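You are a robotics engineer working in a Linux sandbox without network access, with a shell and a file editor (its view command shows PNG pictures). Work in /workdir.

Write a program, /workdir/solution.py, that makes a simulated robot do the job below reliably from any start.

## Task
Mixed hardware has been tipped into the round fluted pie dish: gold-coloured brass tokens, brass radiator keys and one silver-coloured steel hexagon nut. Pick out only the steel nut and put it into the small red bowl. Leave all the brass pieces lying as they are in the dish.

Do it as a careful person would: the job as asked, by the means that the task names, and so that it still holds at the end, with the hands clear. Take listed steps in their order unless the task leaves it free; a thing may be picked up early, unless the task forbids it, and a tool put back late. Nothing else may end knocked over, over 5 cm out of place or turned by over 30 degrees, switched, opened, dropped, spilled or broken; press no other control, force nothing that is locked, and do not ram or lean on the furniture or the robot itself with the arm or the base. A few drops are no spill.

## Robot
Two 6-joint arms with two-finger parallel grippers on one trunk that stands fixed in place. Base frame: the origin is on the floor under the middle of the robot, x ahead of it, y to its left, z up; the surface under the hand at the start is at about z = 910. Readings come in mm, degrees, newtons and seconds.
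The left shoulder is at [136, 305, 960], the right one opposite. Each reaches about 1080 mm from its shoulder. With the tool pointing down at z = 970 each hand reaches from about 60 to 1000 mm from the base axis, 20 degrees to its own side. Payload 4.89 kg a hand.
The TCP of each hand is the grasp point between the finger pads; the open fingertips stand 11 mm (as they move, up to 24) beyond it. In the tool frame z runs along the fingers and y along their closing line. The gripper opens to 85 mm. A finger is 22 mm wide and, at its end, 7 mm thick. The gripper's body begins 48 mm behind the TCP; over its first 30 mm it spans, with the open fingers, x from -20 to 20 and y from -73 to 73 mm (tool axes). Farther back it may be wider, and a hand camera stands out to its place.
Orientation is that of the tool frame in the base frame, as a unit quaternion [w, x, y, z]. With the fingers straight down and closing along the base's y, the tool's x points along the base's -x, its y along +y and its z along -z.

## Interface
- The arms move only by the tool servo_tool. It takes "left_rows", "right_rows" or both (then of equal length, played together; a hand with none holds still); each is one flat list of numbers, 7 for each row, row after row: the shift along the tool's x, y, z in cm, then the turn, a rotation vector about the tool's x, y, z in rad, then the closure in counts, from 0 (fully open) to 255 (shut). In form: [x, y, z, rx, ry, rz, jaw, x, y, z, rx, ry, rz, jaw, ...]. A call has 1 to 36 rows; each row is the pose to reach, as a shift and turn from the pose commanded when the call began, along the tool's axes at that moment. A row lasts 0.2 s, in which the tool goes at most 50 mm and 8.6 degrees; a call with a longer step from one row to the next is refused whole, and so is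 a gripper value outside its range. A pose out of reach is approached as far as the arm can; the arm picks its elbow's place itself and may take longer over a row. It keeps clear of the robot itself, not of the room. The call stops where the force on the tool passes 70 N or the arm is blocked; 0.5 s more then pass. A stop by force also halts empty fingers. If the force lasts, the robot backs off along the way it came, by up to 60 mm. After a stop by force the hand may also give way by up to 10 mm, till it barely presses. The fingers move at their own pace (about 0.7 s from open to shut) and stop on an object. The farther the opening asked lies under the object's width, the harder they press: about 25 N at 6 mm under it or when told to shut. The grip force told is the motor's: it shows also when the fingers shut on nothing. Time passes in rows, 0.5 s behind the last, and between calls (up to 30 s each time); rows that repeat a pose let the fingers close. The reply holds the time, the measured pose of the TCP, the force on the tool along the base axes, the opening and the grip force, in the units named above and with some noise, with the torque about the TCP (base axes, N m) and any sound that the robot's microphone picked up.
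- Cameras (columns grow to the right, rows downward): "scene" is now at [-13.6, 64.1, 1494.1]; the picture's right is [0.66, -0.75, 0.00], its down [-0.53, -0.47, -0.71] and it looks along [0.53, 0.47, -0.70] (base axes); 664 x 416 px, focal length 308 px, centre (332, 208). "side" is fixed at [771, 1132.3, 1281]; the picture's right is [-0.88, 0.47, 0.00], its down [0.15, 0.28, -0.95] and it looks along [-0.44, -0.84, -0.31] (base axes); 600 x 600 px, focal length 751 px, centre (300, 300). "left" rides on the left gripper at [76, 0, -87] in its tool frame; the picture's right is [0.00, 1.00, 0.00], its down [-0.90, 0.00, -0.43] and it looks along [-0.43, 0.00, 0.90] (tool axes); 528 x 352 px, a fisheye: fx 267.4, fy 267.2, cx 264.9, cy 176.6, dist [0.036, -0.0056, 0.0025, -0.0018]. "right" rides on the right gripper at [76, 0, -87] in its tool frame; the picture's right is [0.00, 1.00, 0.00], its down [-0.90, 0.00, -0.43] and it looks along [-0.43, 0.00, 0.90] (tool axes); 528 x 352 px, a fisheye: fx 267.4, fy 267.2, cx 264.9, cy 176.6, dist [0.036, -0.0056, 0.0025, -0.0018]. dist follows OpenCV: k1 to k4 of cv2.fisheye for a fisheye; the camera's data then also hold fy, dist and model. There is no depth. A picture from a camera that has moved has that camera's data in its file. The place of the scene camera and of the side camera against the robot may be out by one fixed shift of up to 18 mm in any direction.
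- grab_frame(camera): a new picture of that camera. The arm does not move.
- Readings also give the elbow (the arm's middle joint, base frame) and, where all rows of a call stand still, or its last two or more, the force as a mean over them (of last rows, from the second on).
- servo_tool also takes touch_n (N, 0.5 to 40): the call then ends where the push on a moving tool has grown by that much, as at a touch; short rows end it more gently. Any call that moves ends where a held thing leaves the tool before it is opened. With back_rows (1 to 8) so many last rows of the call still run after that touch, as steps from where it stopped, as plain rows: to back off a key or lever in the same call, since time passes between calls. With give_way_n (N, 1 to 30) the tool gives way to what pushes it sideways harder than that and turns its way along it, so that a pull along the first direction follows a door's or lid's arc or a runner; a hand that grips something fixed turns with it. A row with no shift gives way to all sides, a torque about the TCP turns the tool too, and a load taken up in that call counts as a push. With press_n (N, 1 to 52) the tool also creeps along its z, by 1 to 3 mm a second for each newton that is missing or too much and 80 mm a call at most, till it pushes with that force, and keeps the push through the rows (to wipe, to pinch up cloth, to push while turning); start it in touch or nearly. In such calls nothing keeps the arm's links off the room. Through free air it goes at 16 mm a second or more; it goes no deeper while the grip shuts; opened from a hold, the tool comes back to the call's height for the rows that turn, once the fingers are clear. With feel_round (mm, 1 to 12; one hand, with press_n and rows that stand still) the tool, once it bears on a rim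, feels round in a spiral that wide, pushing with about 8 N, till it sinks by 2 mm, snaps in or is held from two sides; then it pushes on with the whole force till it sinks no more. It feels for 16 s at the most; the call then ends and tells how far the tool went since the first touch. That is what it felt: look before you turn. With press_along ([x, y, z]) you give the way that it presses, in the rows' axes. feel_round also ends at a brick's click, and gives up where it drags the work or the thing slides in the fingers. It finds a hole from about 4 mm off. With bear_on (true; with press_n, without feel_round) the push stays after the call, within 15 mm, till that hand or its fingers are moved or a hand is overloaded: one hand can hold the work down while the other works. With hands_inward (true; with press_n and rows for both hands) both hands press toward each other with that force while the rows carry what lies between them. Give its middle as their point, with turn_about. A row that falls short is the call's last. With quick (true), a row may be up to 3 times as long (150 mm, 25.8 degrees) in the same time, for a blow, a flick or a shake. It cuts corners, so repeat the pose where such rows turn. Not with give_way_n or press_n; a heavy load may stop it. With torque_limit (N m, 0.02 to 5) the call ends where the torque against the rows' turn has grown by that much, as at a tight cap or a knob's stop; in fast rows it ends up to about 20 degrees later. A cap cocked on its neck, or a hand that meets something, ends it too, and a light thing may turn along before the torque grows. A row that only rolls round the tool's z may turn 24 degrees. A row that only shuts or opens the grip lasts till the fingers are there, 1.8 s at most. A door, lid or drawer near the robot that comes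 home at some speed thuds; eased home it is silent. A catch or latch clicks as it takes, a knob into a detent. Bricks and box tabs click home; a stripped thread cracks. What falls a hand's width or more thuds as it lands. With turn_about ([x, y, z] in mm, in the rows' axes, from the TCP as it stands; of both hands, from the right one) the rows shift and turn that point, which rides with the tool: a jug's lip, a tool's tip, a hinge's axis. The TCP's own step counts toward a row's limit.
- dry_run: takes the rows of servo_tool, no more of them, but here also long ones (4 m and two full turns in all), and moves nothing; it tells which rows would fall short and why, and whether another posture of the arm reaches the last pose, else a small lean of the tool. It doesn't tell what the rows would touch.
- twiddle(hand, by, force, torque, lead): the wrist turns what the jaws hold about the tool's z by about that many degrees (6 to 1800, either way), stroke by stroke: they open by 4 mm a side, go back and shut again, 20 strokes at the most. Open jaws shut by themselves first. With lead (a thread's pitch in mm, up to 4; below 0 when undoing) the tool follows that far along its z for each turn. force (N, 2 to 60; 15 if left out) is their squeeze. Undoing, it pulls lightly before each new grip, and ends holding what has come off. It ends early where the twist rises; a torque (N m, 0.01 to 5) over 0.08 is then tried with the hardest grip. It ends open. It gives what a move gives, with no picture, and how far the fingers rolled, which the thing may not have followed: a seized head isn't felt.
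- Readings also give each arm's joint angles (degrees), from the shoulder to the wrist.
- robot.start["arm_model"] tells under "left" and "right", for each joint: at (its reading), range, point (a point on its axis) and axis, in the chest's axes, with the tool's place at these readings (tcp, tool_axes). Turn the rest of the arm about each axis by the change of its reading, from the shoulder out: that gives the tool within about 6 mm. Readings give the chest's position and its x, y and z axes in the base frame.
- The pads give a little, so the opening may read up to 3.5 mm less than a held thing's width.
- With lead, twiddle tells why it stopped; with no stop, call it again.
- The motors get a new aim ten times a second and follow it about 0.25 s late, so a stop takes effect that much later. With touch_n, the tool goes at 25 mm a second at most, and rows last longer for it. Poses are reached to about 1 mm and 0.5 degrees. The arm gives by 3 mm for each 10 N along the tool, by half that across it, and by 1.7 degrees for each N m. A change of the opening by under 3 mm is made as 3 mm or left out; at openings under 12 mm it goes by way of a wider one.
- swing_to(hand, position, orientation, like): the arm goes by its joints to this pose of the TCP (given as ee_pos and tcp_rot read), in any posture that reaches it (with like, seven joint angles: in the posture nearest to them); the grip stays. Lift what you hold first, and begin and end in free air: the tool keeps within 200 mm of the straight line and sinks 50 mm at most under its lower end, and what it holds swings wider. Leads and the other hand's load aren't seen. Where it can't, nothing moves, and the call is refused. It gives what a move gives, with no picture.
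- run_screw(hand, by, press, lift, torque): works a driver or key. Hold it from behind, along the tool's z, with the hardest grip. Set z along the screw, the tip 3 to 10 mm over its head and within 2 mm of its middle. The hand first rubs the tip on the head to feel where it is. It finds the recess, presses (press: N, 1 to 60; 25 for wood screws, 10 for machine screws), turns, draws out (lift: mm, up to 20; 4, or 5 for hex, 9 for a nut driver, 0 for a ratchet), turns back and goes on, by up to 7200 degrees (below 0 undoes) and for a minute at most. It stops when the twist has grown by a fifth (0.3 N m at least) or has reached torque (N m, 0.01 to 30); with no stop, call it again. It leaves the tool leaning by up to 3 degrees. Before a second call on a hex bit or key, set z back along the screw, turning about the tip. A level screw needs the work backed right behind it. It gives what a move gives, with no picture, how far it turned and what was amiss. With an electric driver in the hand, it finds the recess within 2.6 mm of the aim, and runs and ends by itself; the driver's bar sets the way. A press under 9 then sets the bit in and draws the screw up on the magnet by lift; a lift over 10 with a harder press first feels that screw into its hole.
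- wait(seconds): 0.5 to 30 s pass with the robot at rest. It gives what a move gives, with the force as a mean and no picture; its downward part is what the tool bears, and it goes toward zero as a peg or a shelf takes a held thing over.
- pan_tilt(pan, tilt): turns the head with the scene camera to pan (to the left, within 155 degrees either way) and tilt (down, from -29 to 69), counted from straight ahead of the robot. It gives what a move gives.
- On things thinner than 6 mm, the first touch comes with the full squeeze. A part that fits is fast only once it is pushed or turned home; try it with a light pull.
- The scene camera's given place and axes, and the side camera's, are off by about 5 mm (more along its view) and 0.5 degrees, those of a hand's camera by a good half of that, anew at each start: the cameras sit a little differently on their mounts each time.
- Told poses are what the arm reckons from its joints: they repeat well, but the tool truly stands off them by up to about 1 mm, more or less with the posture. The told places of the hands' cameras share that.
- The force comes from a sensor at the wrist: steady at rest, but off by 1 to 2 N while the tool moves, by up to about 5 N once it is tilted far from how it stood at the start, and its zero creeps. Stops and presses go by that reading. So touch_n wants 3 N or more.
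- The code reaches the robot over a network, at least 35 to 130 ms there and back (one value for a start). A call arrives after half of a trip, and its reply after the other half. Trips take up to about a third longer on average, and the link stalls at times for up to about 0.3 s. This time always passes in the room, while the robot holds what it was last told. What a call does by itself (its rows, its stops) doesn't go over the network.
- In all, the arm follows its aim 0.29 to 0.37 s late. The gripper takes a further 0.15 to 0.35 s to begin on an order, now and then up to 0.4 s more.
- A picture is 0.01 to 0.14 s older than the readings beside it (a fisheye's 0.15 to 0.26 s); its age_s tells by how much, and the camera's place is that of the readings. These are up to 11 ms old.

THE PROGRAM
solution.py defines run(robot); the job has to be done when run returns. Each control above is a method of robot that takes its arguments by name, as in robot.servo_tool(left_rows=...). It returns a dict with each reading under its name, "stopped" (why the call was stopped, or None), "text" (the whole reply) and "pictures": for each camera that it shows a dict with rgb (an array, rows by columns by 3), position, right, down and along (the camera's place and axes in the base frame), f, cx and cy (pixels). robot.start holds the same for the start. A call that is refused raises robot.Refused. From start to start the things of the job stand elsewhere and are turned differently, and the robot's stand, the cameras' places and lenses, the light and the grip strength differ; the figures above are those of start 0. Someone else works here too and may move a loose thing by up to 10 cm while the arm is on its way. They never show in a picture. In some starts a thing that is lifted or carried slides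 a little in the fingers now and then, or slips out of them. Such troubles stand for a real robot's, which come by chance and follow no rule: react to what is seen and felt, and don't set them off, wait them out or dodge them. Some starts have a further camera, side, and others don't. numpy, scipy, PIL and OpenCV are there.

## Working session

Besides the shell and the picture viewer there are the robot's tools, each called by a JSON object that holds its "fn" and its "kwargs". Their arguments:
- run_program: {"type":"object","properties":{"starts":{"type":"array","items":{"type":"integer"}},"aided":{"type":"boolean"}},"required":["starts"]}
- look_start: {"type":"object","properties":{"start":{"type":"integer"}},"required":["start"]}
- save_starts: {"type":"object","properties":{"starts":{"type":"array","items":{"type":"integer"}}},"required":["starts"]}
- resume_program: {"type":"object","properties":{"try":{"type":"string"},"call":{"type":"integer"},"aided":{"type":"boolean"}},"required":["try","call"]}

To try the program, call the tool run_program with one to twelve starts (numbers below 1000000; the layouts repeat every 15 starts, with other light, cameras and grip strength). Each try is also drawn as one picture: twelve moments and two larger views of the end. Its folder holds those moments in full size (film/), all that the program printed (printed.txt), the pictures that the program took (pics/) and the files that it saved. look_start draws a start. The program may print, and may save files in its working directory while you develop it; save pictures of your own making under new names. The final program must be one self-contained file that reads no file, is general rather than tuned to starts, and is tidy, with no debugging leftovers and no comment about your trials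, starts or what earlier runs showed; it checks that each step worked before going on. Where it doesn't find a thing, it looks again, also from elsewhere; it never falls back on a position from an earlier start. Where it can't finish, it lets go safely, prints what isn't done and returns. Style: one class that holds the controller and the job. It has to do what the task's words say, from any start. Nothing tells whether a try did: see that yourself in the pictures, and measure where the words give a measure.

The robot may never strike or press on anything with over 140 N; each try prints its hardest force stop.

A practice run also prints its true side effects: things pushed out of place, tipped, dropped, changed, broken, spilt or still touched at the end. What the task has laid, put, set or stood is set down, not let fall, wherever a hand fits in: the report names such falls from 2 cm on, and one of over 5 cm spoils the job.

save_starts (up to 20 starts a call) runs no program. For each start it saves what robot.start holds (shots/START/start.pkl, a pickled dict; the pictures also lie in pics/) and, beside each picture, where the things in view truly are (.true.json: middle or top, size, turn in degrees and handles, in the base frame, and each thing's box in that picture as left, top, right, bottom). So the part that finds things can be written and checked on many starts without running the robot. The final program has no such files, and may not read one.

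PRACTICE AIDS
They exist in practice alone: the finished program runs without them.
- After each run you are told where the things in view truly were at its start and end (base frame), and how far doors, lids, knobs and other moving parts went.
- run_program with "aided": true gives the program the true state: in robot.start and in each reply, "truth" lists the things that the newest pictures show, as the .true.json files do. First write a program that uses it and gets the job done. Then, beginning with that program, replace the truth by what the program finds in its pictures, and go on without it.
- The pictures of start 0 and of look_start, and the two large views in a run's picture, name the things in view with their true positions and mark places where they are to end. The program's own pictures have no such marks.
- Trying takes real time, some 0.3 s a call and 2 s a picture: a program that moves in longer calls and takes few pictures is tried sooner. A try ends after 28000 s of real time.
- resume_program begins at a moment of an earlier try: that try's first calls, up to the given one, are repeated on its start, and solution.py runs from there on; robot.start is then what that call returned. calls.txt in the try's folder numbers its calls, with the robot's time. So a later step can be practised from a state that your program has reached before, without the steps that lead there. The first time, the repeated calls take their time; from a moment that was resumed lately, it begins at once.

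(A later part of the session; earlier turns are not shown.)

View /workdir/m1.png

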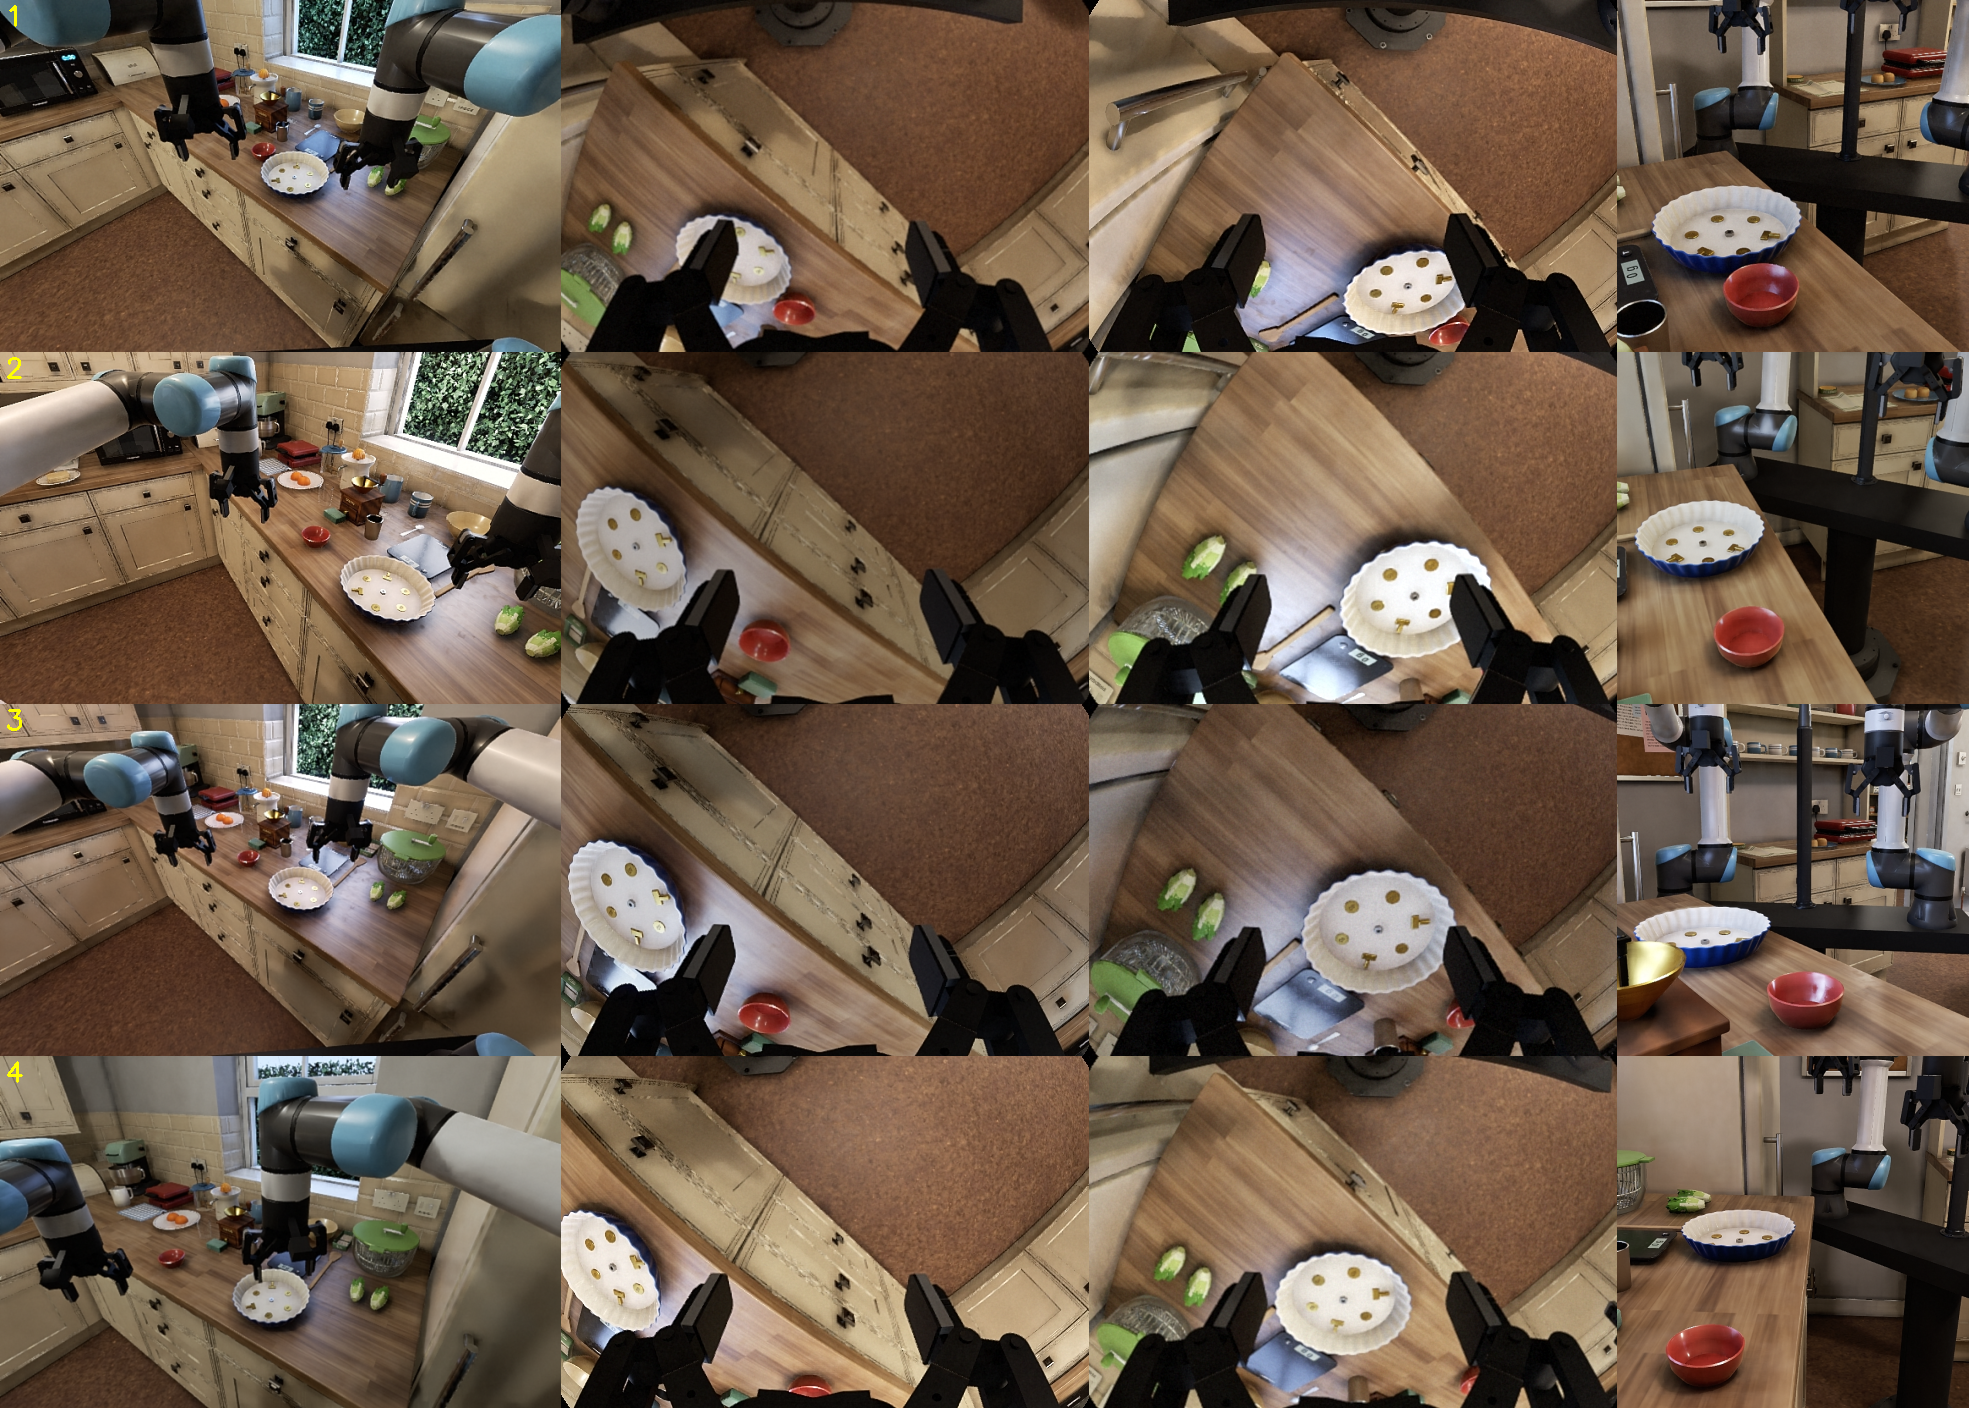

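View /workdir/m2.png

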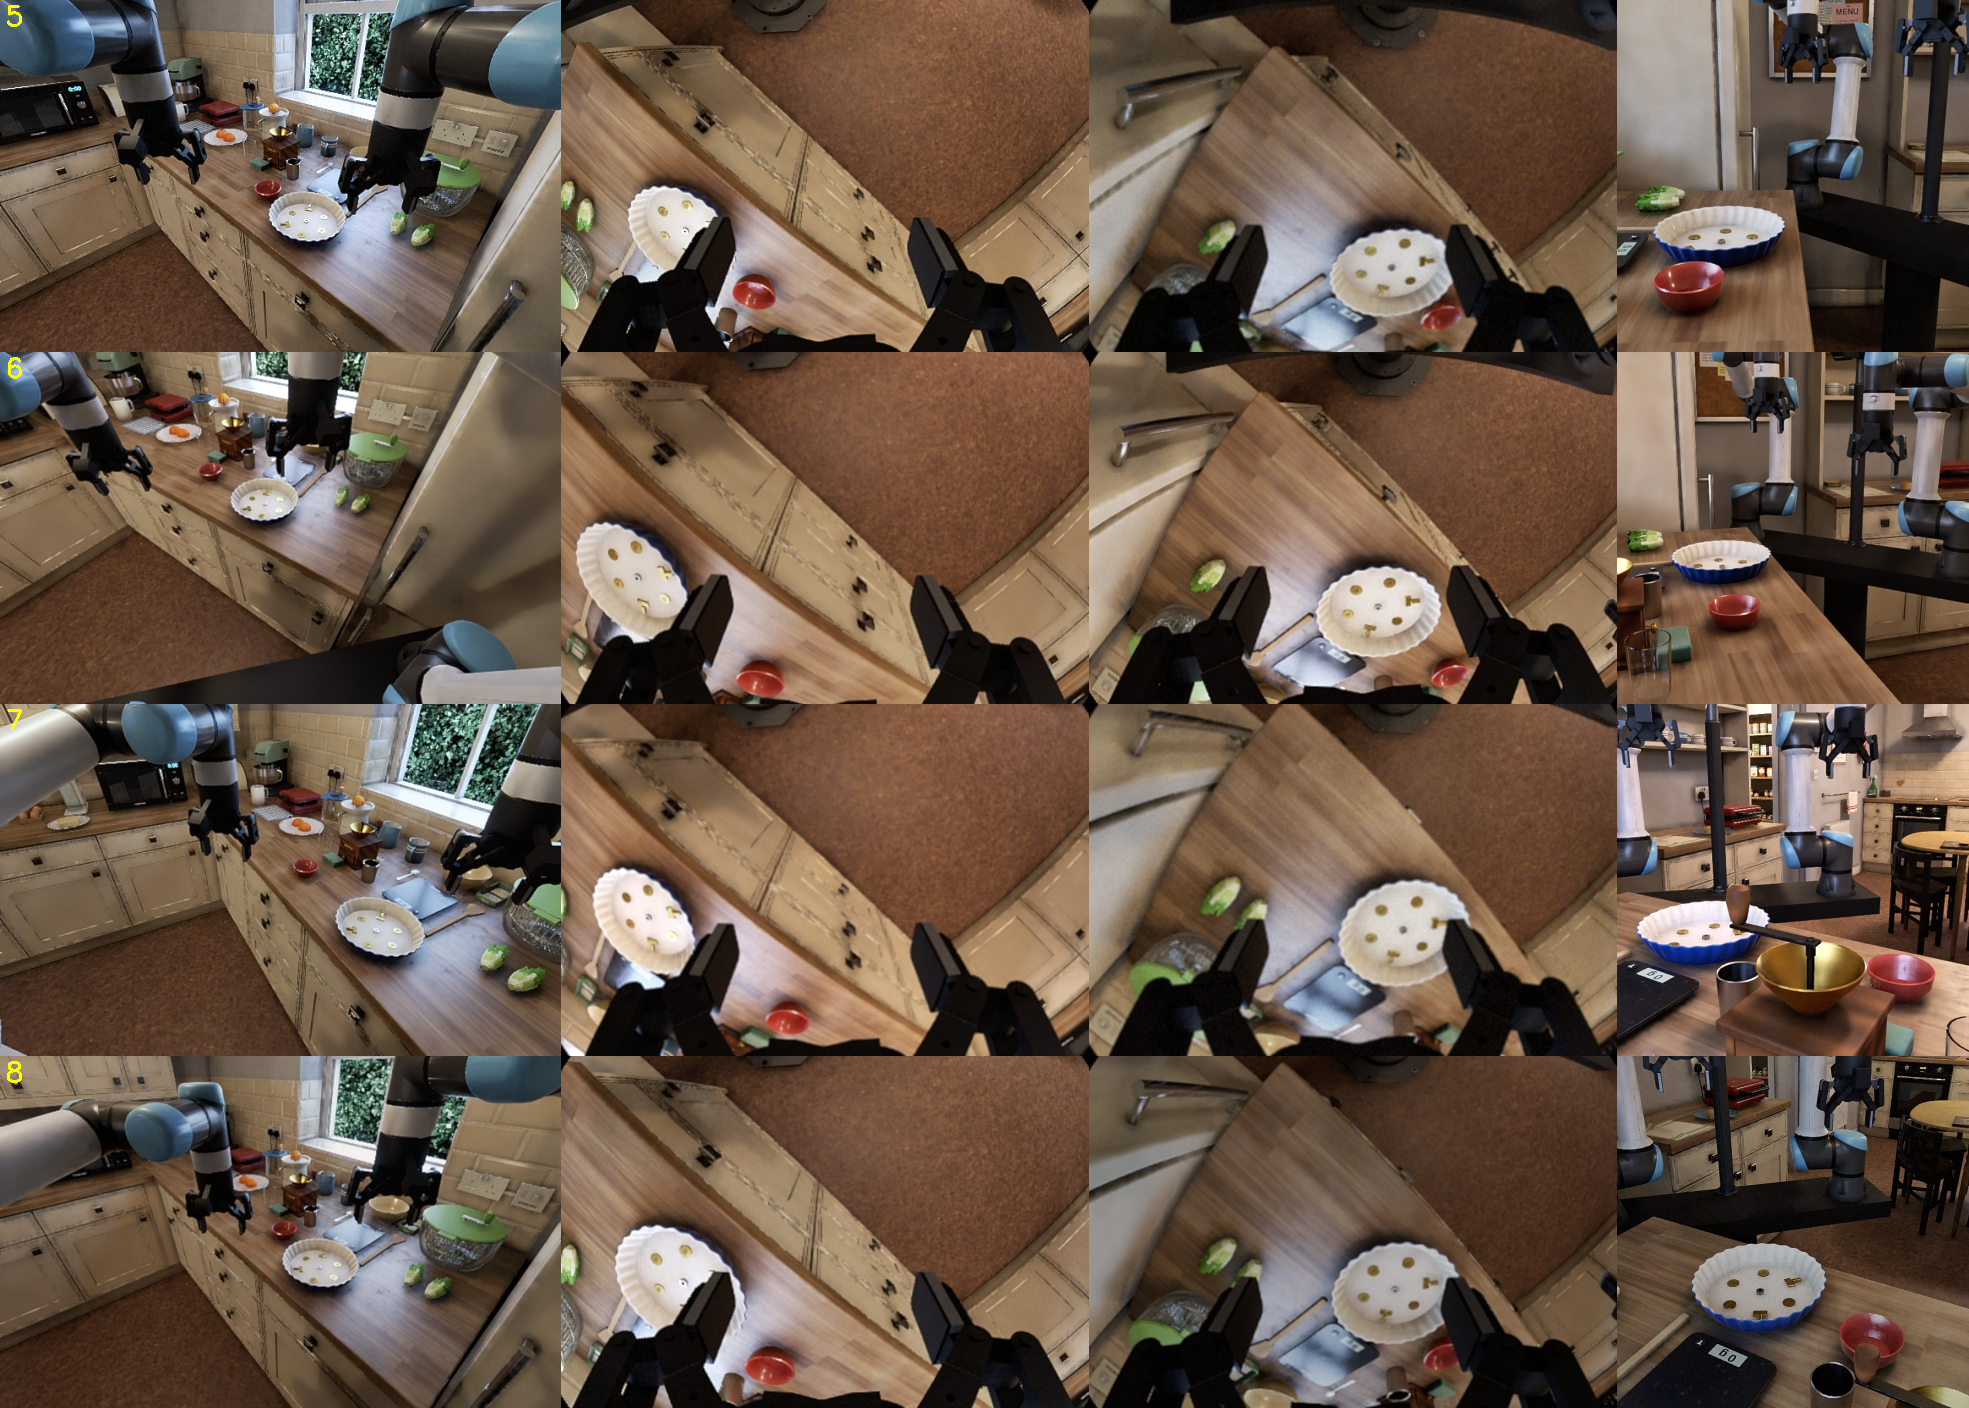

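```bash
cd /workdir; cat > kin.py <<'E'
import pickle,json,glob,numpy as np
from scipy.spatial.transform import Rotation as Rot
from scipy.optimize import least_squares
def fk(m,q):
    R=np.eye(3);t=np.zeros(3)
    for a,p,d in zip(m['axis'],m['point'],np.radians(np.array(q)-m['at'])):
        r=Rot.from_rotvec(np.array(a)*d).as_matrix()
        t=t+R@(np.array(p)-r@np.array(p));R=R@r
    return R@np.array(m['tcp'])+t+[0,0,960],R@np.array(m['tool_axes']).T
def ik(m,p,R):
    def f(q):
        a,b=fk(m,q);return np.r_[a-p,300*Rot.from_matrix(b@R.T).as_rotvec()]
    lo,hi=np.array(m['range']).T
    r=least_squares(f,m['at'],bounds=(lo-1e-3,hi+1e-3));return r.x,np.linalg.norm(r.fun)
def ori(yaw,lean):
    return Rot.from_euler('ZY',[yaw,-lean],degrees=True).as_matrix()@np.diag([-1,1,-1.])
if __name__=='__main__':
  for i in range(15):
    s=pickle.load(open(f'shots/{i}/start.pkl','rb'));m=s['arm_model']['left']
    T={}
    for f in glob.glob(f'shots/{i}/pics/*.true.json'):
        for t in json.load(open(f))['things']:T[t['name']]=t
    b=np.array(T['dip bowl']['centre']);yaw=np.degrees(np.arctan2(b[1]-420,b[0]-60))
    out=[]
    for z in (915,980):
      for lean in range(0,50,2):
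        R=ori(yaw,lean);q,e=ik(m,np.r_[b[:2],z]-24*R[:,2],R)
        if e<1 and q[3]>20:out.append((lean,q.round()));break
    print(i,b,round(np.hypot(b[0]-60,b[1]-420)),out, [ (k,T[k]['centre']) for k in T if k in('bean measure',)])
  print(T.keys())
E
python kin.py
```

```text
0 [464. 685. 930.] 483 [(0, array([-49.,   4.,   0., 117., 121.,  90., -16.])), (0, array([-49.,  -0.,   0., 111., 111.,  90., -16.]))] [('bean measure', [680.0, 655.0, 950.0])]
1 [837.  37. 930.] 866 [(0, array([17., 59.,  0., 31., 90., 90., -9.])), (4, array([17., 54.,  0., 31., 90., 89., -9.]))] []
2 [847. 114. 930.] 844 [(0, array([12., 54.,  0., 41., 94., 90., -9.])), (0, array([12., 54.,  0., 31., 85., 90., -9.]))] []
3 [880. 101. 930.] 880 [(4, array([12., 58.,  0., 34., 96., 89., -9.])), (8, array([12., 53.,  0., 34., 96., 89., -9.]))] []
4 [951. 243. 930.] 908 [(8, array([ 2., 60.,  0., 31., 99., 89., -9.])), (12, array([ 2., 56.,  0., 31., 99., 88., -9.]))] []
5 [842.  51. 930.] 865 [(0, array([16., 58.,  0., 32., 90., 90., -9.])), (4, array([16., 54.,  0., 32., 90., 89., -9.]))] []
6 [928. 127. 930.] 916 [(10, array([ 10.,  60.,   0.,  32., 102.,  88.,  -9.])), (14, array([ 10.,  56.,   0.,  32., 102.,  88.,  -9.]))] []
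7 [955. 198. 930.] 922 [(12, array([  5.,  59.,   0.,  34., 105.,  88.,  -9.])), (16, array([  5.,  55.,   0.,  34., 105.,  87.,  -9.]))] []
8 [913.  90. 930.] 915 [(10, array([ 12.,  60.,   0.,  33., 102.,  88.,  -9.])), (14, array([ 12.,  55.,   0.,  33., 102.,  88.,  -9.]))] []
9 [854. 136. 930.] 843 [(0, array([11., 54.,  0., 41., 95., 90., -9.])), (0, array([11., 53.,  0., 32., 85., 90., -9.]))] []
10 [911.  32. 930.] 935 [(14, array([ 16.,  61.,   0.,  32., 107.,  88.,  -9.])), (18, array([ 15.,  57.,   0.,  32., 107.,  87.,  -9.]))] []
11 [826. 107. 930.] 827 [(0, array([13., 50.,  0., 47., 97., 90., -9.])), (0, array([13., 50.,  0., 38., 88., 90., -9.]))] []
12 [837. 177. 930.] 814 [(0, array([ 8., 48.,  0., 51., 99., 90., -9.])), (0, array([ 8., 47.,  0., 43., 91., 90., -9.]))] []
13 [913.  77. 930.] 919 [(12, array([ 13.,  59.,   0.,  35., 106.,  88.,  -9.])), (16, array([ 13.,  55.,   0.,  35., 105.,  87.,  -9.]))] []
14 [826. 223. 930.] 791 [(0, array([  5.,  44.,   0.,  58., 102.,  90., -10.])), (0, array([  5.,  43.,   0.,  51.,  94.,  90., -10.]))] []
dict_keys(['hex nut', 'dip bowl', 'dryer token', 'pie dish', 'radiator key', 'lettuce heart', 'kitchen scale tare button'])
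```

```bash
cd /workdir; cat > solution.py <<'E'
import pickle, time
import numpy as np
from scipy.spatial.transform import Rotation as Rot

def ori(yaw, lean=0):
    return Rot.from_euler('ZY',[yaw,-lean],degrees=True).as_matrix()@np.diag([-1,1,-1.])

class J:
    def __init__(s, robot):
        s.r=robot; s.st=robot.start; s.jaw={'left':0,'right':0}; s.log=[]; s.T={}
        s.truth(robot.start)
    def truth(s,r):
        t=r.get('truth')
        if isinstance(t,dict): t=t.get('things',[])
        for x in t or []: s.T[x['name']]=x
    def pose(s,h):
        q=s.st[h+'_tcp_rot']
        return np.array(s.st[h+'_ee_pos']),Rot.from_quat([*q[1:],q[0]]).as_matrix()
    def move(s,h,p,R=None,jaw=None,step=40,**kw):
        p0,R0=s.pose(h)
        R=R0 if R is None else R
        if jaw is not None: s.jaw[h]=jaw
        d=R0.T@(np.array(p)-p0); w=Rot.from_matrix(R0.T@R).as_rotvec()
        n=int(max(1,np.ceil(np.linalg.norm(d)/step),np.ceil(np.linalg.norm(w)/0.12)))
        rows=[]
        for k in list(range(1,n+1))+([] if kw else [n]):
            rows+=[*(d*k/n/10),*(w*k/n),s.jaw[h]]
        s.st=s.r.servo_tool(**{h+'_rows':[float(x) for x in rows]},**kw)
        print('move',h,np.round(p,1),'->',s.st[h+'_ee_pos'],s.st[h+'_tcp_rot'],s.st['stopped'],s.st[h+'_opening'],s.st[h+'_finger_force'],s.st[h+'_contact_force'],list(s.st['pictures']),s.st['clock'])
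    def snap(s,c,tag):
        r=s.r.grab_frame(camera=c); s.truth(r)
        s.log.append(dict(tag=tag,cam=c,pic=dict(r['pictures'][c]),truth=dict(s.T),st={k:v for k,v in s.st.items() if k not in('pictures',)}))
        print('snap',tag,list(r.keys()),s.T['hex nut'])
    def run(s):
        nut=np.array(s.T['hex nut']['centre']); bowl=np.array(s.T['dip bowl']['centre'])
        p,R=s.pose('right')
        if p[1]<-50: s.move('right',[320,-200,1250])
        yaw=np.degrees(np.arctan2(nut[1]-420,nut[0]-60))
        R=ori(yaw)
        s.move('left',[nut[0],nut[1],1120],R); print(s.st['text']); s.snap('left','over200')
        s.move('left',[nut[0],nut[1],1040],R); s.snap('left','over120')
        s.move('left',[nut[0],nut[1],980],R,jaw=150); s.snap('left','over60')
        s.move('left',[nut[0],nut[1],955],R); s.snap('left','over35')
        for jaw in (130,150,170):
            s.move('left',[nut[0],nut[1],948],R,jaw=jaw)
            s.move('left',[nut[0],nut[1],930],R,step=2,touch_n=4); print(s.st['text'])
        s.snap('left','touch')
        p,_=s.pose('left')
        s.move('left',p+[0,0,2.5],R)
        s.move('left',p+[0,0,2.5],R,jaw=255); print(s.st['text'])
        s.snap('left','grip')
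        s.move('left',[nut[0],nut[1],1000],R); s.snap('left','lift'); s.snap('side','lift')
        yaw=np.degrees(np.arctan2(bowl[1]-420,bowl[0]-60))
        R=ori(yaw,20); u=R[:,2]
        mid=(nut+bowl)/2
        s.move('left',np.r_[mid[:2],1010]-24*u,R); s.snap('left','mid')
        s.move('left',np.r_[bowl[:2],990]-24*u,R); s.snap('left','bowl75'); print(s.st['text'])
        s.move('left',np.r_[bowl[:2],935]-24*u,R); s.snap('left','bowl20')
        s.move('left',np.r_[bowl[:2],905]-24*u,R,step=2,touch_n=4); s.snap('left','bowl0'); s.snap('side','bowl0'); print(s.st['text'])
        p,_=s.pose('left')
        s.move('left',p+[0,0,1],R,jaw=170); s.snap('left','open')
        s.move('left',np.r_[bowl[:2],990]-24*u,R); s.snap('left','after')
        s.move('left',np.r_[bowl[:2],990]-24*u,R,jaw=0); s.snap('left','after open')
        p,_=s.pose('left')
        s.move('left',p-100*u,R); s.snap('left','after high')
        pickle.dump(s.log,open('log.pkl','wb'))
def run(robot):
    J(robot).run()
E
```

```text
(no output)
```

{"fn": "run_program", "kwargs": {"starts": [10], "aided": true}}

```text
start 10: the program ran to its end; ended at 37 s after 39 calls; force stops 0; side effects: none; picture: runs/002_start10/film.png
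truly, at the start (base frame, mm): hex nut middle [679.0, -85.0, 920.0], turned -45.0 degrees; dip bowl middle [911.0, 32.0, 930.0], turned 156.0 degrees; dryer token middle [633.0, -131.0, 918.0], turned -45.0 degrees; dryer token middle [615.0, -63.0, 918.0], turned -45.0 degrees; lettuce heart middle [596.0, -440.0, 933.0], turned -51.0 degrees; pie dish middle [679.0, -85.0, 932.0], turned -45.0 degrees; lettuce heart middle [649.0, -387.0, 933.0], turned -37.0 degrees
truly, at the end (base frame, mm): hex nut middle [911.0, 32.0, 918.0], turned -33.0 degrees; dip bowl middle [911.0, 32.0, 930.0], turned 156.0 degrees; bean measure middle [979.0, -53.0, 950.0], turned -45.0 degrees; coffee mill crank middle [1083.0, -48.0, 1106.0], turned to -0.0 degrees (shut 0.0, open 360.0); dryer token middle [725.0, -39.0, 918.0], turned -45.0 degrees; radiator key middle [752.0, -101.0, 921.0], turned -15.0 degrees; worktop sponge middle [1075.0, 99.0, 925.0]; radiator key middle [664.0, -11.0, 921.0], turned 95.0 degrees; coffee mill drawer middle [1116.0, 16.0, 941.0], slid to 0.0 (shut 0.0, open 85.0); hand coffee mill middle [1131.0, 0.0, 992.0], turned -135.0 degrees; pie dish middle [679.0, -85.0, 932.0], turned -45.0 degrees; dryer token middle [700.0, -148.0, 918.0], turned -45.0 degrees; kitchen scale tare button middle [798.0, -211.0, 929.0], slid to -0.0 (shut 0.0, open 2.0); dryer token middle [615.0, -63.0, 918.0], turned -45.0 degrees; kitchen scale middle [898.0, -233.0, 919.0], turned -135.0 degrees; dryer token middle [633.0, -131.0, 918.0], turned -45.0 degrees
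truly, parts that move: kitchen scale tare button slides from 0 (shut) to 2 (open) mm: -0 at the start, -0 to -0 on the way, -0 at the end; bowl cupboard drawer slides from 0 (shut) to 400 (open) mm: 0 at the start, 0 to 0 on the way, 0 at the end; coffee mill crank turns from 0 (shut) to 360 (open) degrees: -0 at the start, -0 to -0 on the way, -0 at the end; coffee mill drawer slides from 0 (shut) to 85 (open) mm: 0 at the start, 0 to 0 on the way, 0 at the end; baking chest top drawer slides from 0 (shut) to 400 (open) mm: 0 at the start, 0 to 0 on the way, 0 at the end
yaw': -31.0, 'tilt': 19, 'foot_top_z': [914.0, 927.0]}
snap bowl0 ['stopped', 'text', 'taken', 'truth', 'pictures'] {'name': 'hex nut', 'centre': [910.0, 33.0, 920.0], 'size': [17.0, 17.0, 6.0], 'yaw': -31.0, 'tilt': 19, 'foot_top_z': [914.0, 927.0]}
clock: 31.3
left_ee_pos: [903.2, 35.7, 942.1]
left_tcp_rot: [0.167, 0.21, 0.963, -0.037]
left_contact_force: [0.0, 0.6, -1.1]
left_ft_torque: [-0.1, -0.06, -0.06]
left_opening: 16.7
left_finger_force: 32.1
left_joint angles: [15.3, 56.1, 0.0, 42.7, 118.2, 86.8, -8.7]
left_elbow: [398.9, 320.0, 1197.0]
right_ee_pos: [320.0, -199.9, 1249.8]
right_tcp_rot: [-0.001, -0.001, 1.0, 0.001]
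right_contact_force: [-0.2, 0.0, 0.1]
right_ft_torque: [-0.01, -0.02, 0.0]
right_opening: 85.1
right_finger_force: 0.1
right_joint angles: [17.0, -21.3, 0.0, 91.0, 69.6, 89.9, 16.9]
right_elbow: [-90.1, -458.2, 1356.0]
left joints allow a turn about the tool's z of: [160.0, -180.0]
chest position: [0.0, -0.1, 959.9]
chest axes: [[1.0, 0.0, 0.0], [0.0, 1.0, 0.0], [0.0, 0.0, 1.0]]
head pan, tilt: [11.8, 43.6]
stopped in row 11 (left hand): the force on the tool changed by as much as was asked; the commanded pose now lies on the row's line, as far along as the tool got
move left [903.2  35.7 943.1] -> [903.4, 35.8, 943.2] [0.173, 0.206, 0.962, -0.039] None 28.4 0.1 [0.8, 0.4, -1.0] [] 32.6
snap open ['stopped', 'text', 'taken', 'truth', 'pictures'] {'name': 'hex nut', 'centre': [911.0, 32.0, 918.0], 'size': [17.0, 17.0, 6.0], 'yaw': -33.0, 'tilt': 0, 'foot_top_z': [914.0, 921.0]}
move left [ 903.5   35.4 1012.6] -> [903.4, 34.8, 1012.7] [0.17, 0.21, 0.962, -0.035] None 28.4 0.1 [-0.5, 0.1, -1.0] [] 34.0
snap after ['stopped', 'text', 'taken', 'truth', 'pictures'] {'name': 'hex nut', 'centre': [911.0, 32.0, 918.0], 'size': [17.0, 17.0, 6.0], 'yaw': -33.0, 'tilt': 0, 'foot_top_z': [914.0, 921.0]}
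move left [ 903.5   35.4 1012.6] -> [903.5, 34.9, 1012.6] [0.17, 0.21, 0.962, -0.035] None 85.1 0.1 [-0.4, 0.2, -1.5] [] 35.8
snap after open ['stopped', 'text', 'taken', 'truth', 'pictures'] {'name': 'hex nut', 'centre': [911.0, 32.0, 918.0], 'size': [17.0, 17.0, 6.0], 'yaw': -33.0, 'tilt': 0, 'foot_top_z': [914.0, 921.0]}
move left [ 872.4   49.1 1106.6] -> [872.7, 50.0, 1106.5] [0.169, 0.21, 0.962, -0.041] None 85.1 0.1 [-0.7, 0.7, -0.6] [] 37.4
snap after high ['stopped', 'text', 'taken', 'truth', 'pictures'] {'name': 'hex nut', 'centre': [911.0, 32.0, 918.0], 'size': [17.0, 17.0, 6.0], 'yaw': -33.0, 'tilt': 0, 'foot_top_z': [914.0, 921.0]}
```

```bash
cd /workdir; ls runs/002_start10 runs/002_start10/*/ | head -70; grep -E "^(move|stopped|snap)" runs/002_start10/printed.txt | cut -c1-220; cat runs/002_start10/calls.txt | head -12 | cut -c1-200
```

```text
runs/002_start10:
calls.txt
film
film.png
log.pkl
pics
printed.txt
solution.py

runs/002_start10/film/:
00_0s.png
01_6s.png
02_6s.png
03_13s.png
04_18s.png
05_18s.png
06_23s.png
07_23s.png
08_28s.png
09_34s.png
10_34s.png
11_37s.png

runs/002_start10/pics/:
000_left.json
000_left.png
000_right.json
000_right.png
000_scene.json
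000_scene.png
000_side.json
000_side.png
003_left.json
003_left.png
006_left.json
006_left.png
008_left.json
008_left.png
010_left.json
010_left.png
019_left.json
019_left.png
022_left.json
022_left.png
025_left.json
025_left.png
026_side.json
026_side.png
028_left.json
028_left.png
030_left.json
030_left.png
033_left.json
033_left.png
035_left.json
035_left.png
036_side.json
036_side.png
038_left.json
038_left.png
041_left.json
041_left.png
043_left.json
043_left.png
045_left.json
045_left.png
move right [ 320 -200 1250] -> [319.9, -200.0, 1249.9] [-0.001, 0.0, 1.0, 0.001] None 85.1 0.1 [-0.3, -0.1, -0.2] [] 1.3
move left [ 679.  -85. 1120.] -> [679.1, -85.7, 1119.3] [-0.002, 0.335, 0.942, 0.002] None 85.1 0.2 [-0.1, 0.5, -0.8] [] 4.2
snap over200 ['stopped', 'text', 'taken', 'truth', 'pictures'] {'name': 'hex nut', 'centre': [679.0, -85.0, 920.0], 'size': [17.0, 17.0, 6.0], 'yaw': -45.0, 'tilt': 0, 'foot_top_z': [917.0, 923.0]}
move left [ 679.  -85. 1040.] -> [679.4, -84.8, 1040.9] [0.001, 0.335, 0.942, -0.003] None 85.1 0.0 [-0.8, -0.3, -0.1] [] 5.6
snap over120 ['stopped', 'text', 'taken', 'truth', 'pictures'] {'name': 'hex nut', 'centre': [679.0, -85.0, 920.0], 'size': [17.0, 17.0, 6.0], 'yaw': -45.0, 'tilt': 0, 'foot_top_z': [917.0, 923.0]}
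move left [679. -85. 980.] -> [678.7, -85.0, 979.6] [0.003, 0.335, 0.942, 0.0] None 34.7 0.0 [-0.1, -0.3, -0.5] [] 7.6
snap over60 ['stopped', 'text', 'taken', 'truth', 'pictures'] {'name': 'hex nut', 'centre': [679.0, -85.0, 920.0], 'size': [17.0, 17.0, 6.0], 'yaw': -45.0, 'tilt': 0, 'foot_top_z': [917.0, 923.0]}
move left [679. -85. 955.] -> [679.1, -85.4, 955.1] [-0.003, 0.34, 0.941, 0.001] None 34.7 0.1 [0.1, 0.1, -0.5] [] 8.8
snap over35 ['stopped', 'text', 'taken', 'truth', 'pictures'] {'name': 'hex nut', 'centre': [679.0, -85.0, 920.0], 'size': [17.0, 17.0, 6.0], 'yaw': -45.0, 'tilt': 0, 'foot_top_z': [917.0, 923.0]}
move left [679. -85. 948.] -> [678.9, -84.2, 948.4] [0.003, 0.335, 0.942, 0.0] None 41.6 0.0 [-0.1, 0.2, -0.7] [] 10.6
move left [679. -85. 930.] -> [679.2, -84.8, 939.7] [0.003, 0.335, 0.942, 0.0] stopped in row 7 (left hand): the force on the tool changed by as much as was asked; the commanded pose now lies on the row's line, as far al
stopped in row 7 (left hand): the force on the tool changed by as much as was asked; the commanded pose now lies on the row's line, as far along as the tool got
move left [679. -85. 948.] -> [679.3, -85.6, 948.3] [-0.004, 0.335, 0.942, 0.001] None 34.7 0.0 [0.5, -0.6, -0.9] [] 14.3
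move left [679. -85. 930.] -> [679.2, -85.1, 940.6] [-0.004, 0.335, 0.942, 0.001] stopped in row 6 (left hand): the force on the tool changed by as much as was asked; the commanded pose now lies on the row's line, as far
stopped in row 6 (left hand): the force on the tool changed by as much as was asked; the commanded pose now lies on the row's line, as far along as the tool got
move left [679. -85. 948.] -> [679.1, -85.2, 947.8] [0.002, 0.335, 0.942, -0.001] None 28.8 0.0 [0.3, -0.2, -0.4] [] 17.9
move left [679. -85. 930.] -> [678.9, -85.3, 941.4] [0.002, 0.335, 0.942, 0.0] stopped in row 6 (left hand): the force on the tool changed by as much as was asked; the commanded pose now lies on the row's line, as far al
stopped in row 6 (left hand): the force on the tool changed by as much as was asked; the commanded pose now lies on the row's line, as far along as the tool got
snap touch ['stopped', 'text', 'taken', 'truth', 'pictures'] {'name': 'hex nut', 'centre': [679.0, -85.0, 920.0], 'size': [17.0, 17.0, 6.0], 'yaw': -45.0, 'tilt': 0, 'foot_top_z': [917.0, 923.0]}
move left [678.9 -85.3 943.9] -> [678.9, -85.3, 943.3] [0.002, 0.335, 0.942, -0.001] None 28.8 0.1 [0.6, 0.4, -0.7] [] 20.9
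move left [678.9 -85.3 943.9] -> [678.9, -84.2, 944.4] [-0.003, 0.335, 0.942, 0.002] None 16.7 32.1 [-0.7, -1.0, -0.6] [] 22.0
snap grip ['stopped', 'text', 'taken', 'truth', 'pictures'] {'name': 'hex nut', 'centre': [679.0, -84.0, 921.0], 'size': [17.0, 17.0, 6.0], 'yaw': -45.0, 'tilt': 1, 'foot_top_z': [918.0, 925.0]}
move left [ 679.  -85. 1000.] -> [678.8, -85.4, 999.8] [-0.001, 0.335, 0.942, -0.003] None 16.7 32.2 [-0.2, -0.5, -1.5] [] 23.4
snap lift ['stopped', 'text', 'taken', 'truth', 'pictures'] {'name': 'hex nut', 'centre': [679.0, -85.0, 977.0], 'size': [17.0, 17.0, 6.0], 'yaw': -45.0, 'tilt': 0, 'foot_top_z': [973.0, 980.0]}
snap lift ['stopped', 'text', 'taken', 'truth', 'pictures'] {'name': 'hex nut', 'centre': [678.0, -85.0, 977.0], 'size': [17.0, 17.0, 6.0], 'yaw': -45.0, 'tilt': 0, 'foot_top_z': [973.0, 980.0]}
move left [ 787.5  -23.1 1032.6] -> [787.5, -23.2, 1033.3] [0.171, 0.21, 0.962, -0.036] None 16.7 31.0 [-0.3, 0.6, 0.0] [] 25.3
snap mid ['stopped', 'text', 'taken', 'truth', 'pictures'] {'name': 'hex nut', 'centre': [794.0, -26.0, 1012.0], 'size': [17.0, 17.0, 6.0], 'yaw': -31.0, 'tilt': 20, 'foot_top_z': [1005.0, 1018.0]}
move left [ 903.5   35.4 1012.6] -> [903.4, 35.2, 1012.0] [0.171, 0.21, 0.962, -0.036] None 16.7 31.7 [-1.6, -0.4, -1.3] [] 27.1
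snap bowl75 ['stopped', 'text', 'taken', 'truth', 'pictures'] {'name': 'hex nut', 'centre': [910.0, 32.0, 991.0], 'size': [17.0, 17.0, 6.0], 'yaw': -31.0, 'tilt': 20, 'foot_top_z': [984.0, 997.0]}
move left [903.5  35.4 957.6] -> [903.6, 34.6, 957.8] [0.167, 0.21, 0.963, -0.037] None 16.7 32.3 [0.2, -0.2, -1.4] [] 28.4
snap bowl20 ['stopped', 'text', 'taken', 'truth', 'pictures'] {'name': 'hex nut', 'centre': [910.0, 32.0, 936.0], 'size': [17.0, 17.0, 6.0], 'yaw': -31.0, 'tilt': 20, 'foot_top_z': [930.0, 942.0]}
move left [903.5  35.4 927.6] -> [903.2, 35.7, 942.1] [0.167, 0.21, 0.963, -0.037] stopped in row 11 (left hand): the force on the tool changed by as much as was asked; the commanded pose now lies on the row's line, as f
snap bowl0 ['stopped', 'text', 'taken', 'truth', 'pictures'] {'name': 'hex nut', 'centre': [910.0, 33.0, 920.0], 'size': [17.0, 17.0, 6.0], 'yaw': -31.0, 'tilt': 19, 'foot_top_z': [914.0, 927.0]}
snap bowl0 ['stopped', 'text', 'taken', 'truth', 'pictures'] {'name': 'hex nut', 'centre': [910.0, 33.0, 920.0], 'size': [17.0, 17.0, 6.0], 'yaw': -31.0, 'tilt': 19, 'foot_top_z': [914.0, 927.0]}
stopped in row 11 (left hand): the force on the tool changed by as much as was asked; the commanded pose now lies on the row's line, as far along as the tool got
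move left [903.2  35.7 943.1] -> [903.4, 35.8, 943.2] [0.173, 0.206, 0.962, -0.039] None 28.4 0.1 [0.8, 0.4, -1.0] [] 32.6
snap open ['stopped', 'text', 'taken', 'truth', 'pictures'] {'name': 'hex nut', 'centre': [911.0, 32.0, 918.0], 'size': [17.0, 17.0, 6.0], 'yaw': -33.0, 'tilt': 0, 'foot_top_z': [914.0, 921.0]}
move left [ 903.5   35.4 1012.6] -> [903.4, 34.8, 1012.7] [0.17, 0.21, 0.962, -0.035] None 28.4 0.1 [-0.5, 0.1, -1.0] [] 34.0
snap after ['stopped', 'text', 'taken', 'truth', 'pictures'] {'name': 'hex nut', 'centre': [911.0, 32.0, 918.0], 'size': [17.0, 17.0, 6.0], 'yaw': -33.0, 'tilt': 0, 'foot_top_z': [914.0, 921.0]}
move left [ 903.5   35.4 1012.6] -> [903.5, 34.9, 1012.6] [0.17, 0.21, 0.962, -0.035] None 85.1 0.1 [-0.4, 0.2, -1.5] [] 35.8
snap after open ['stopped', 'text', 'taken', 'truth', 'pictures'] {'name': 'hex nut', 'centre': [911.0, 32.0, 918.0], 'size': [17.0, 17.0, 6.0], 'yaw': -33.0, 'tilt': 0, 'foot_top_z': [914.0, 921.0]}
move left [ 872.4   49.1 1106.6] -> [872.7, 50.0, 1106.5] [0.169, 0.21, 0.962, -0.041] None 85.1 0.1 [-0.7, 0.7, -0.6] [] 37.4
snap after high ['stopped', 'text', 'taken', 'truth', 'pictures'] {'name': 'hex nut', 'centre': [911.0, 32.0, 918.0], 'size': [17.0, 17.0, 6.0], 'yaw': -33.0, 'tilt': 0, 'foot_top_z': [914.0, 921.0]}
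1 1.3 s servo_tool
2 4.2 s servo_tool
3 4.3 s grab_frame
4 5.6 s servo_tool
5 5.7 s grab_frame
6 7.6 s servo_tool
7 7.7 s grab_frame
8 8.8 s servo_tool
9 8.9 s grab_frame
10 10.6 s servo_tool
11 12.6 s servo_tool
12 14.3 s servo_tool
```

View /workdir/runs/002_start10/film.png

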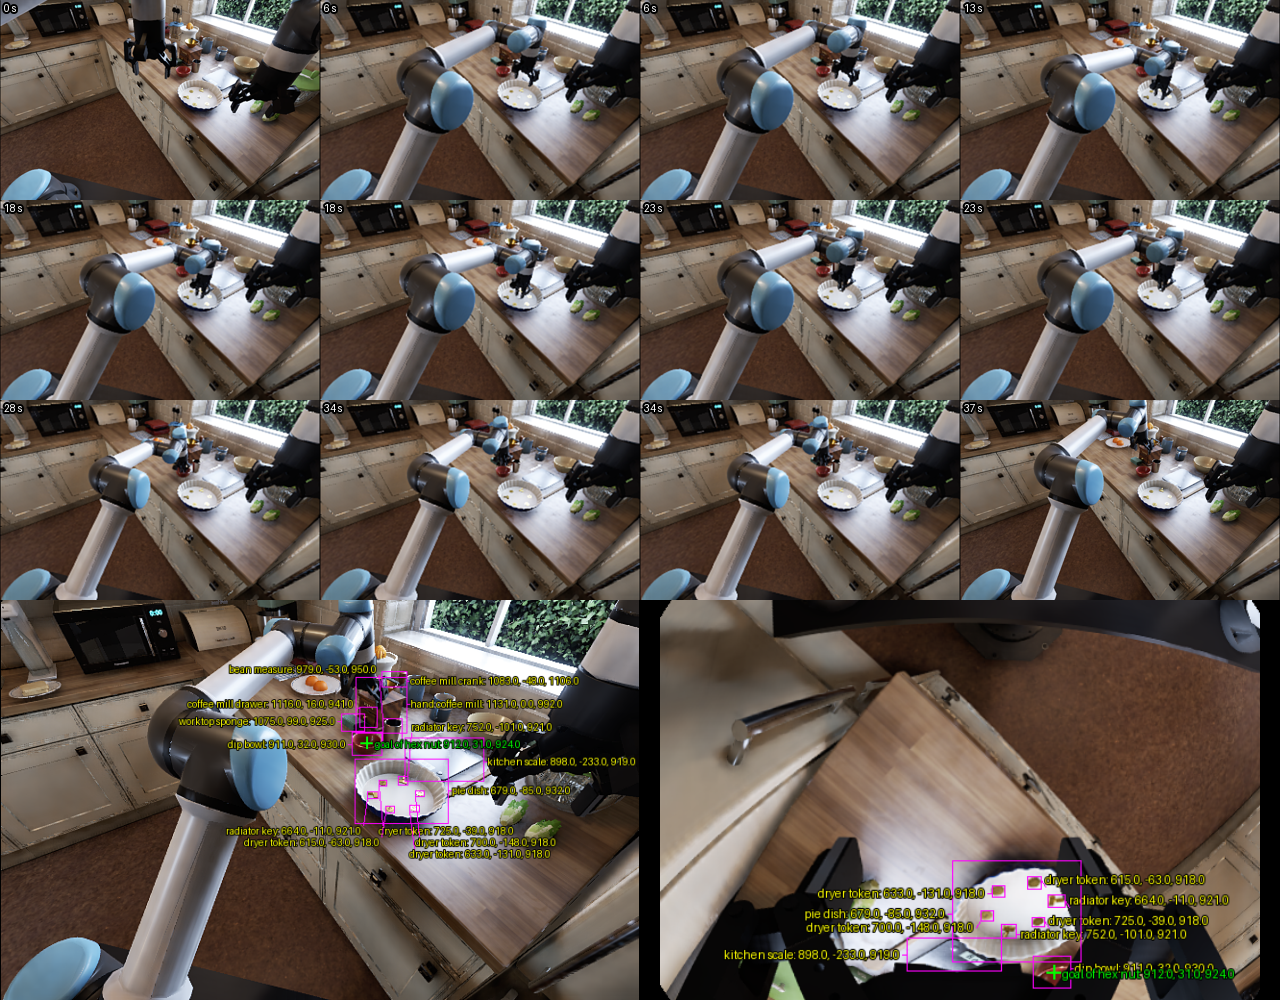

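```bash
cd /workdir; cat > sheet.py <<'E'
import sys,glob,cv2,numpy as np
def sheet(files,out,cols=3,scale=1):
    ims=[]
    for f in files:
        im=cv2.imread(f); im=cv2.resize(im,(int(528*scale),int(352*scale)),interpolation=cv2.INTER_AREA)
        cv2.putText(im,f.split('/')[-3][-8:]+' '+f.split('/')[-1][:3],(5,15),0,0.5,(0,255,0),1); ims.append(im)
    while len(ims)%cols: ims.append(ims[0]*0)
    cv2.imwrite(out,np.vstack([np.hstack(ims[i:i+cols]) for i in range(0,len(ims),cols)]))
if __name__=='__main__':
    sheet(sorted(glob.glob(sys.argv[1]+'/pics/*_left.png'))[1:],'s.png',int(sys.argv[2]) if len(sys.argv)>2 else 3,float(sys.argv[3]) if len(sys.argv)>3 else 1)
E
python sheet.py runs/002_start10
```

```text
(no output)
```

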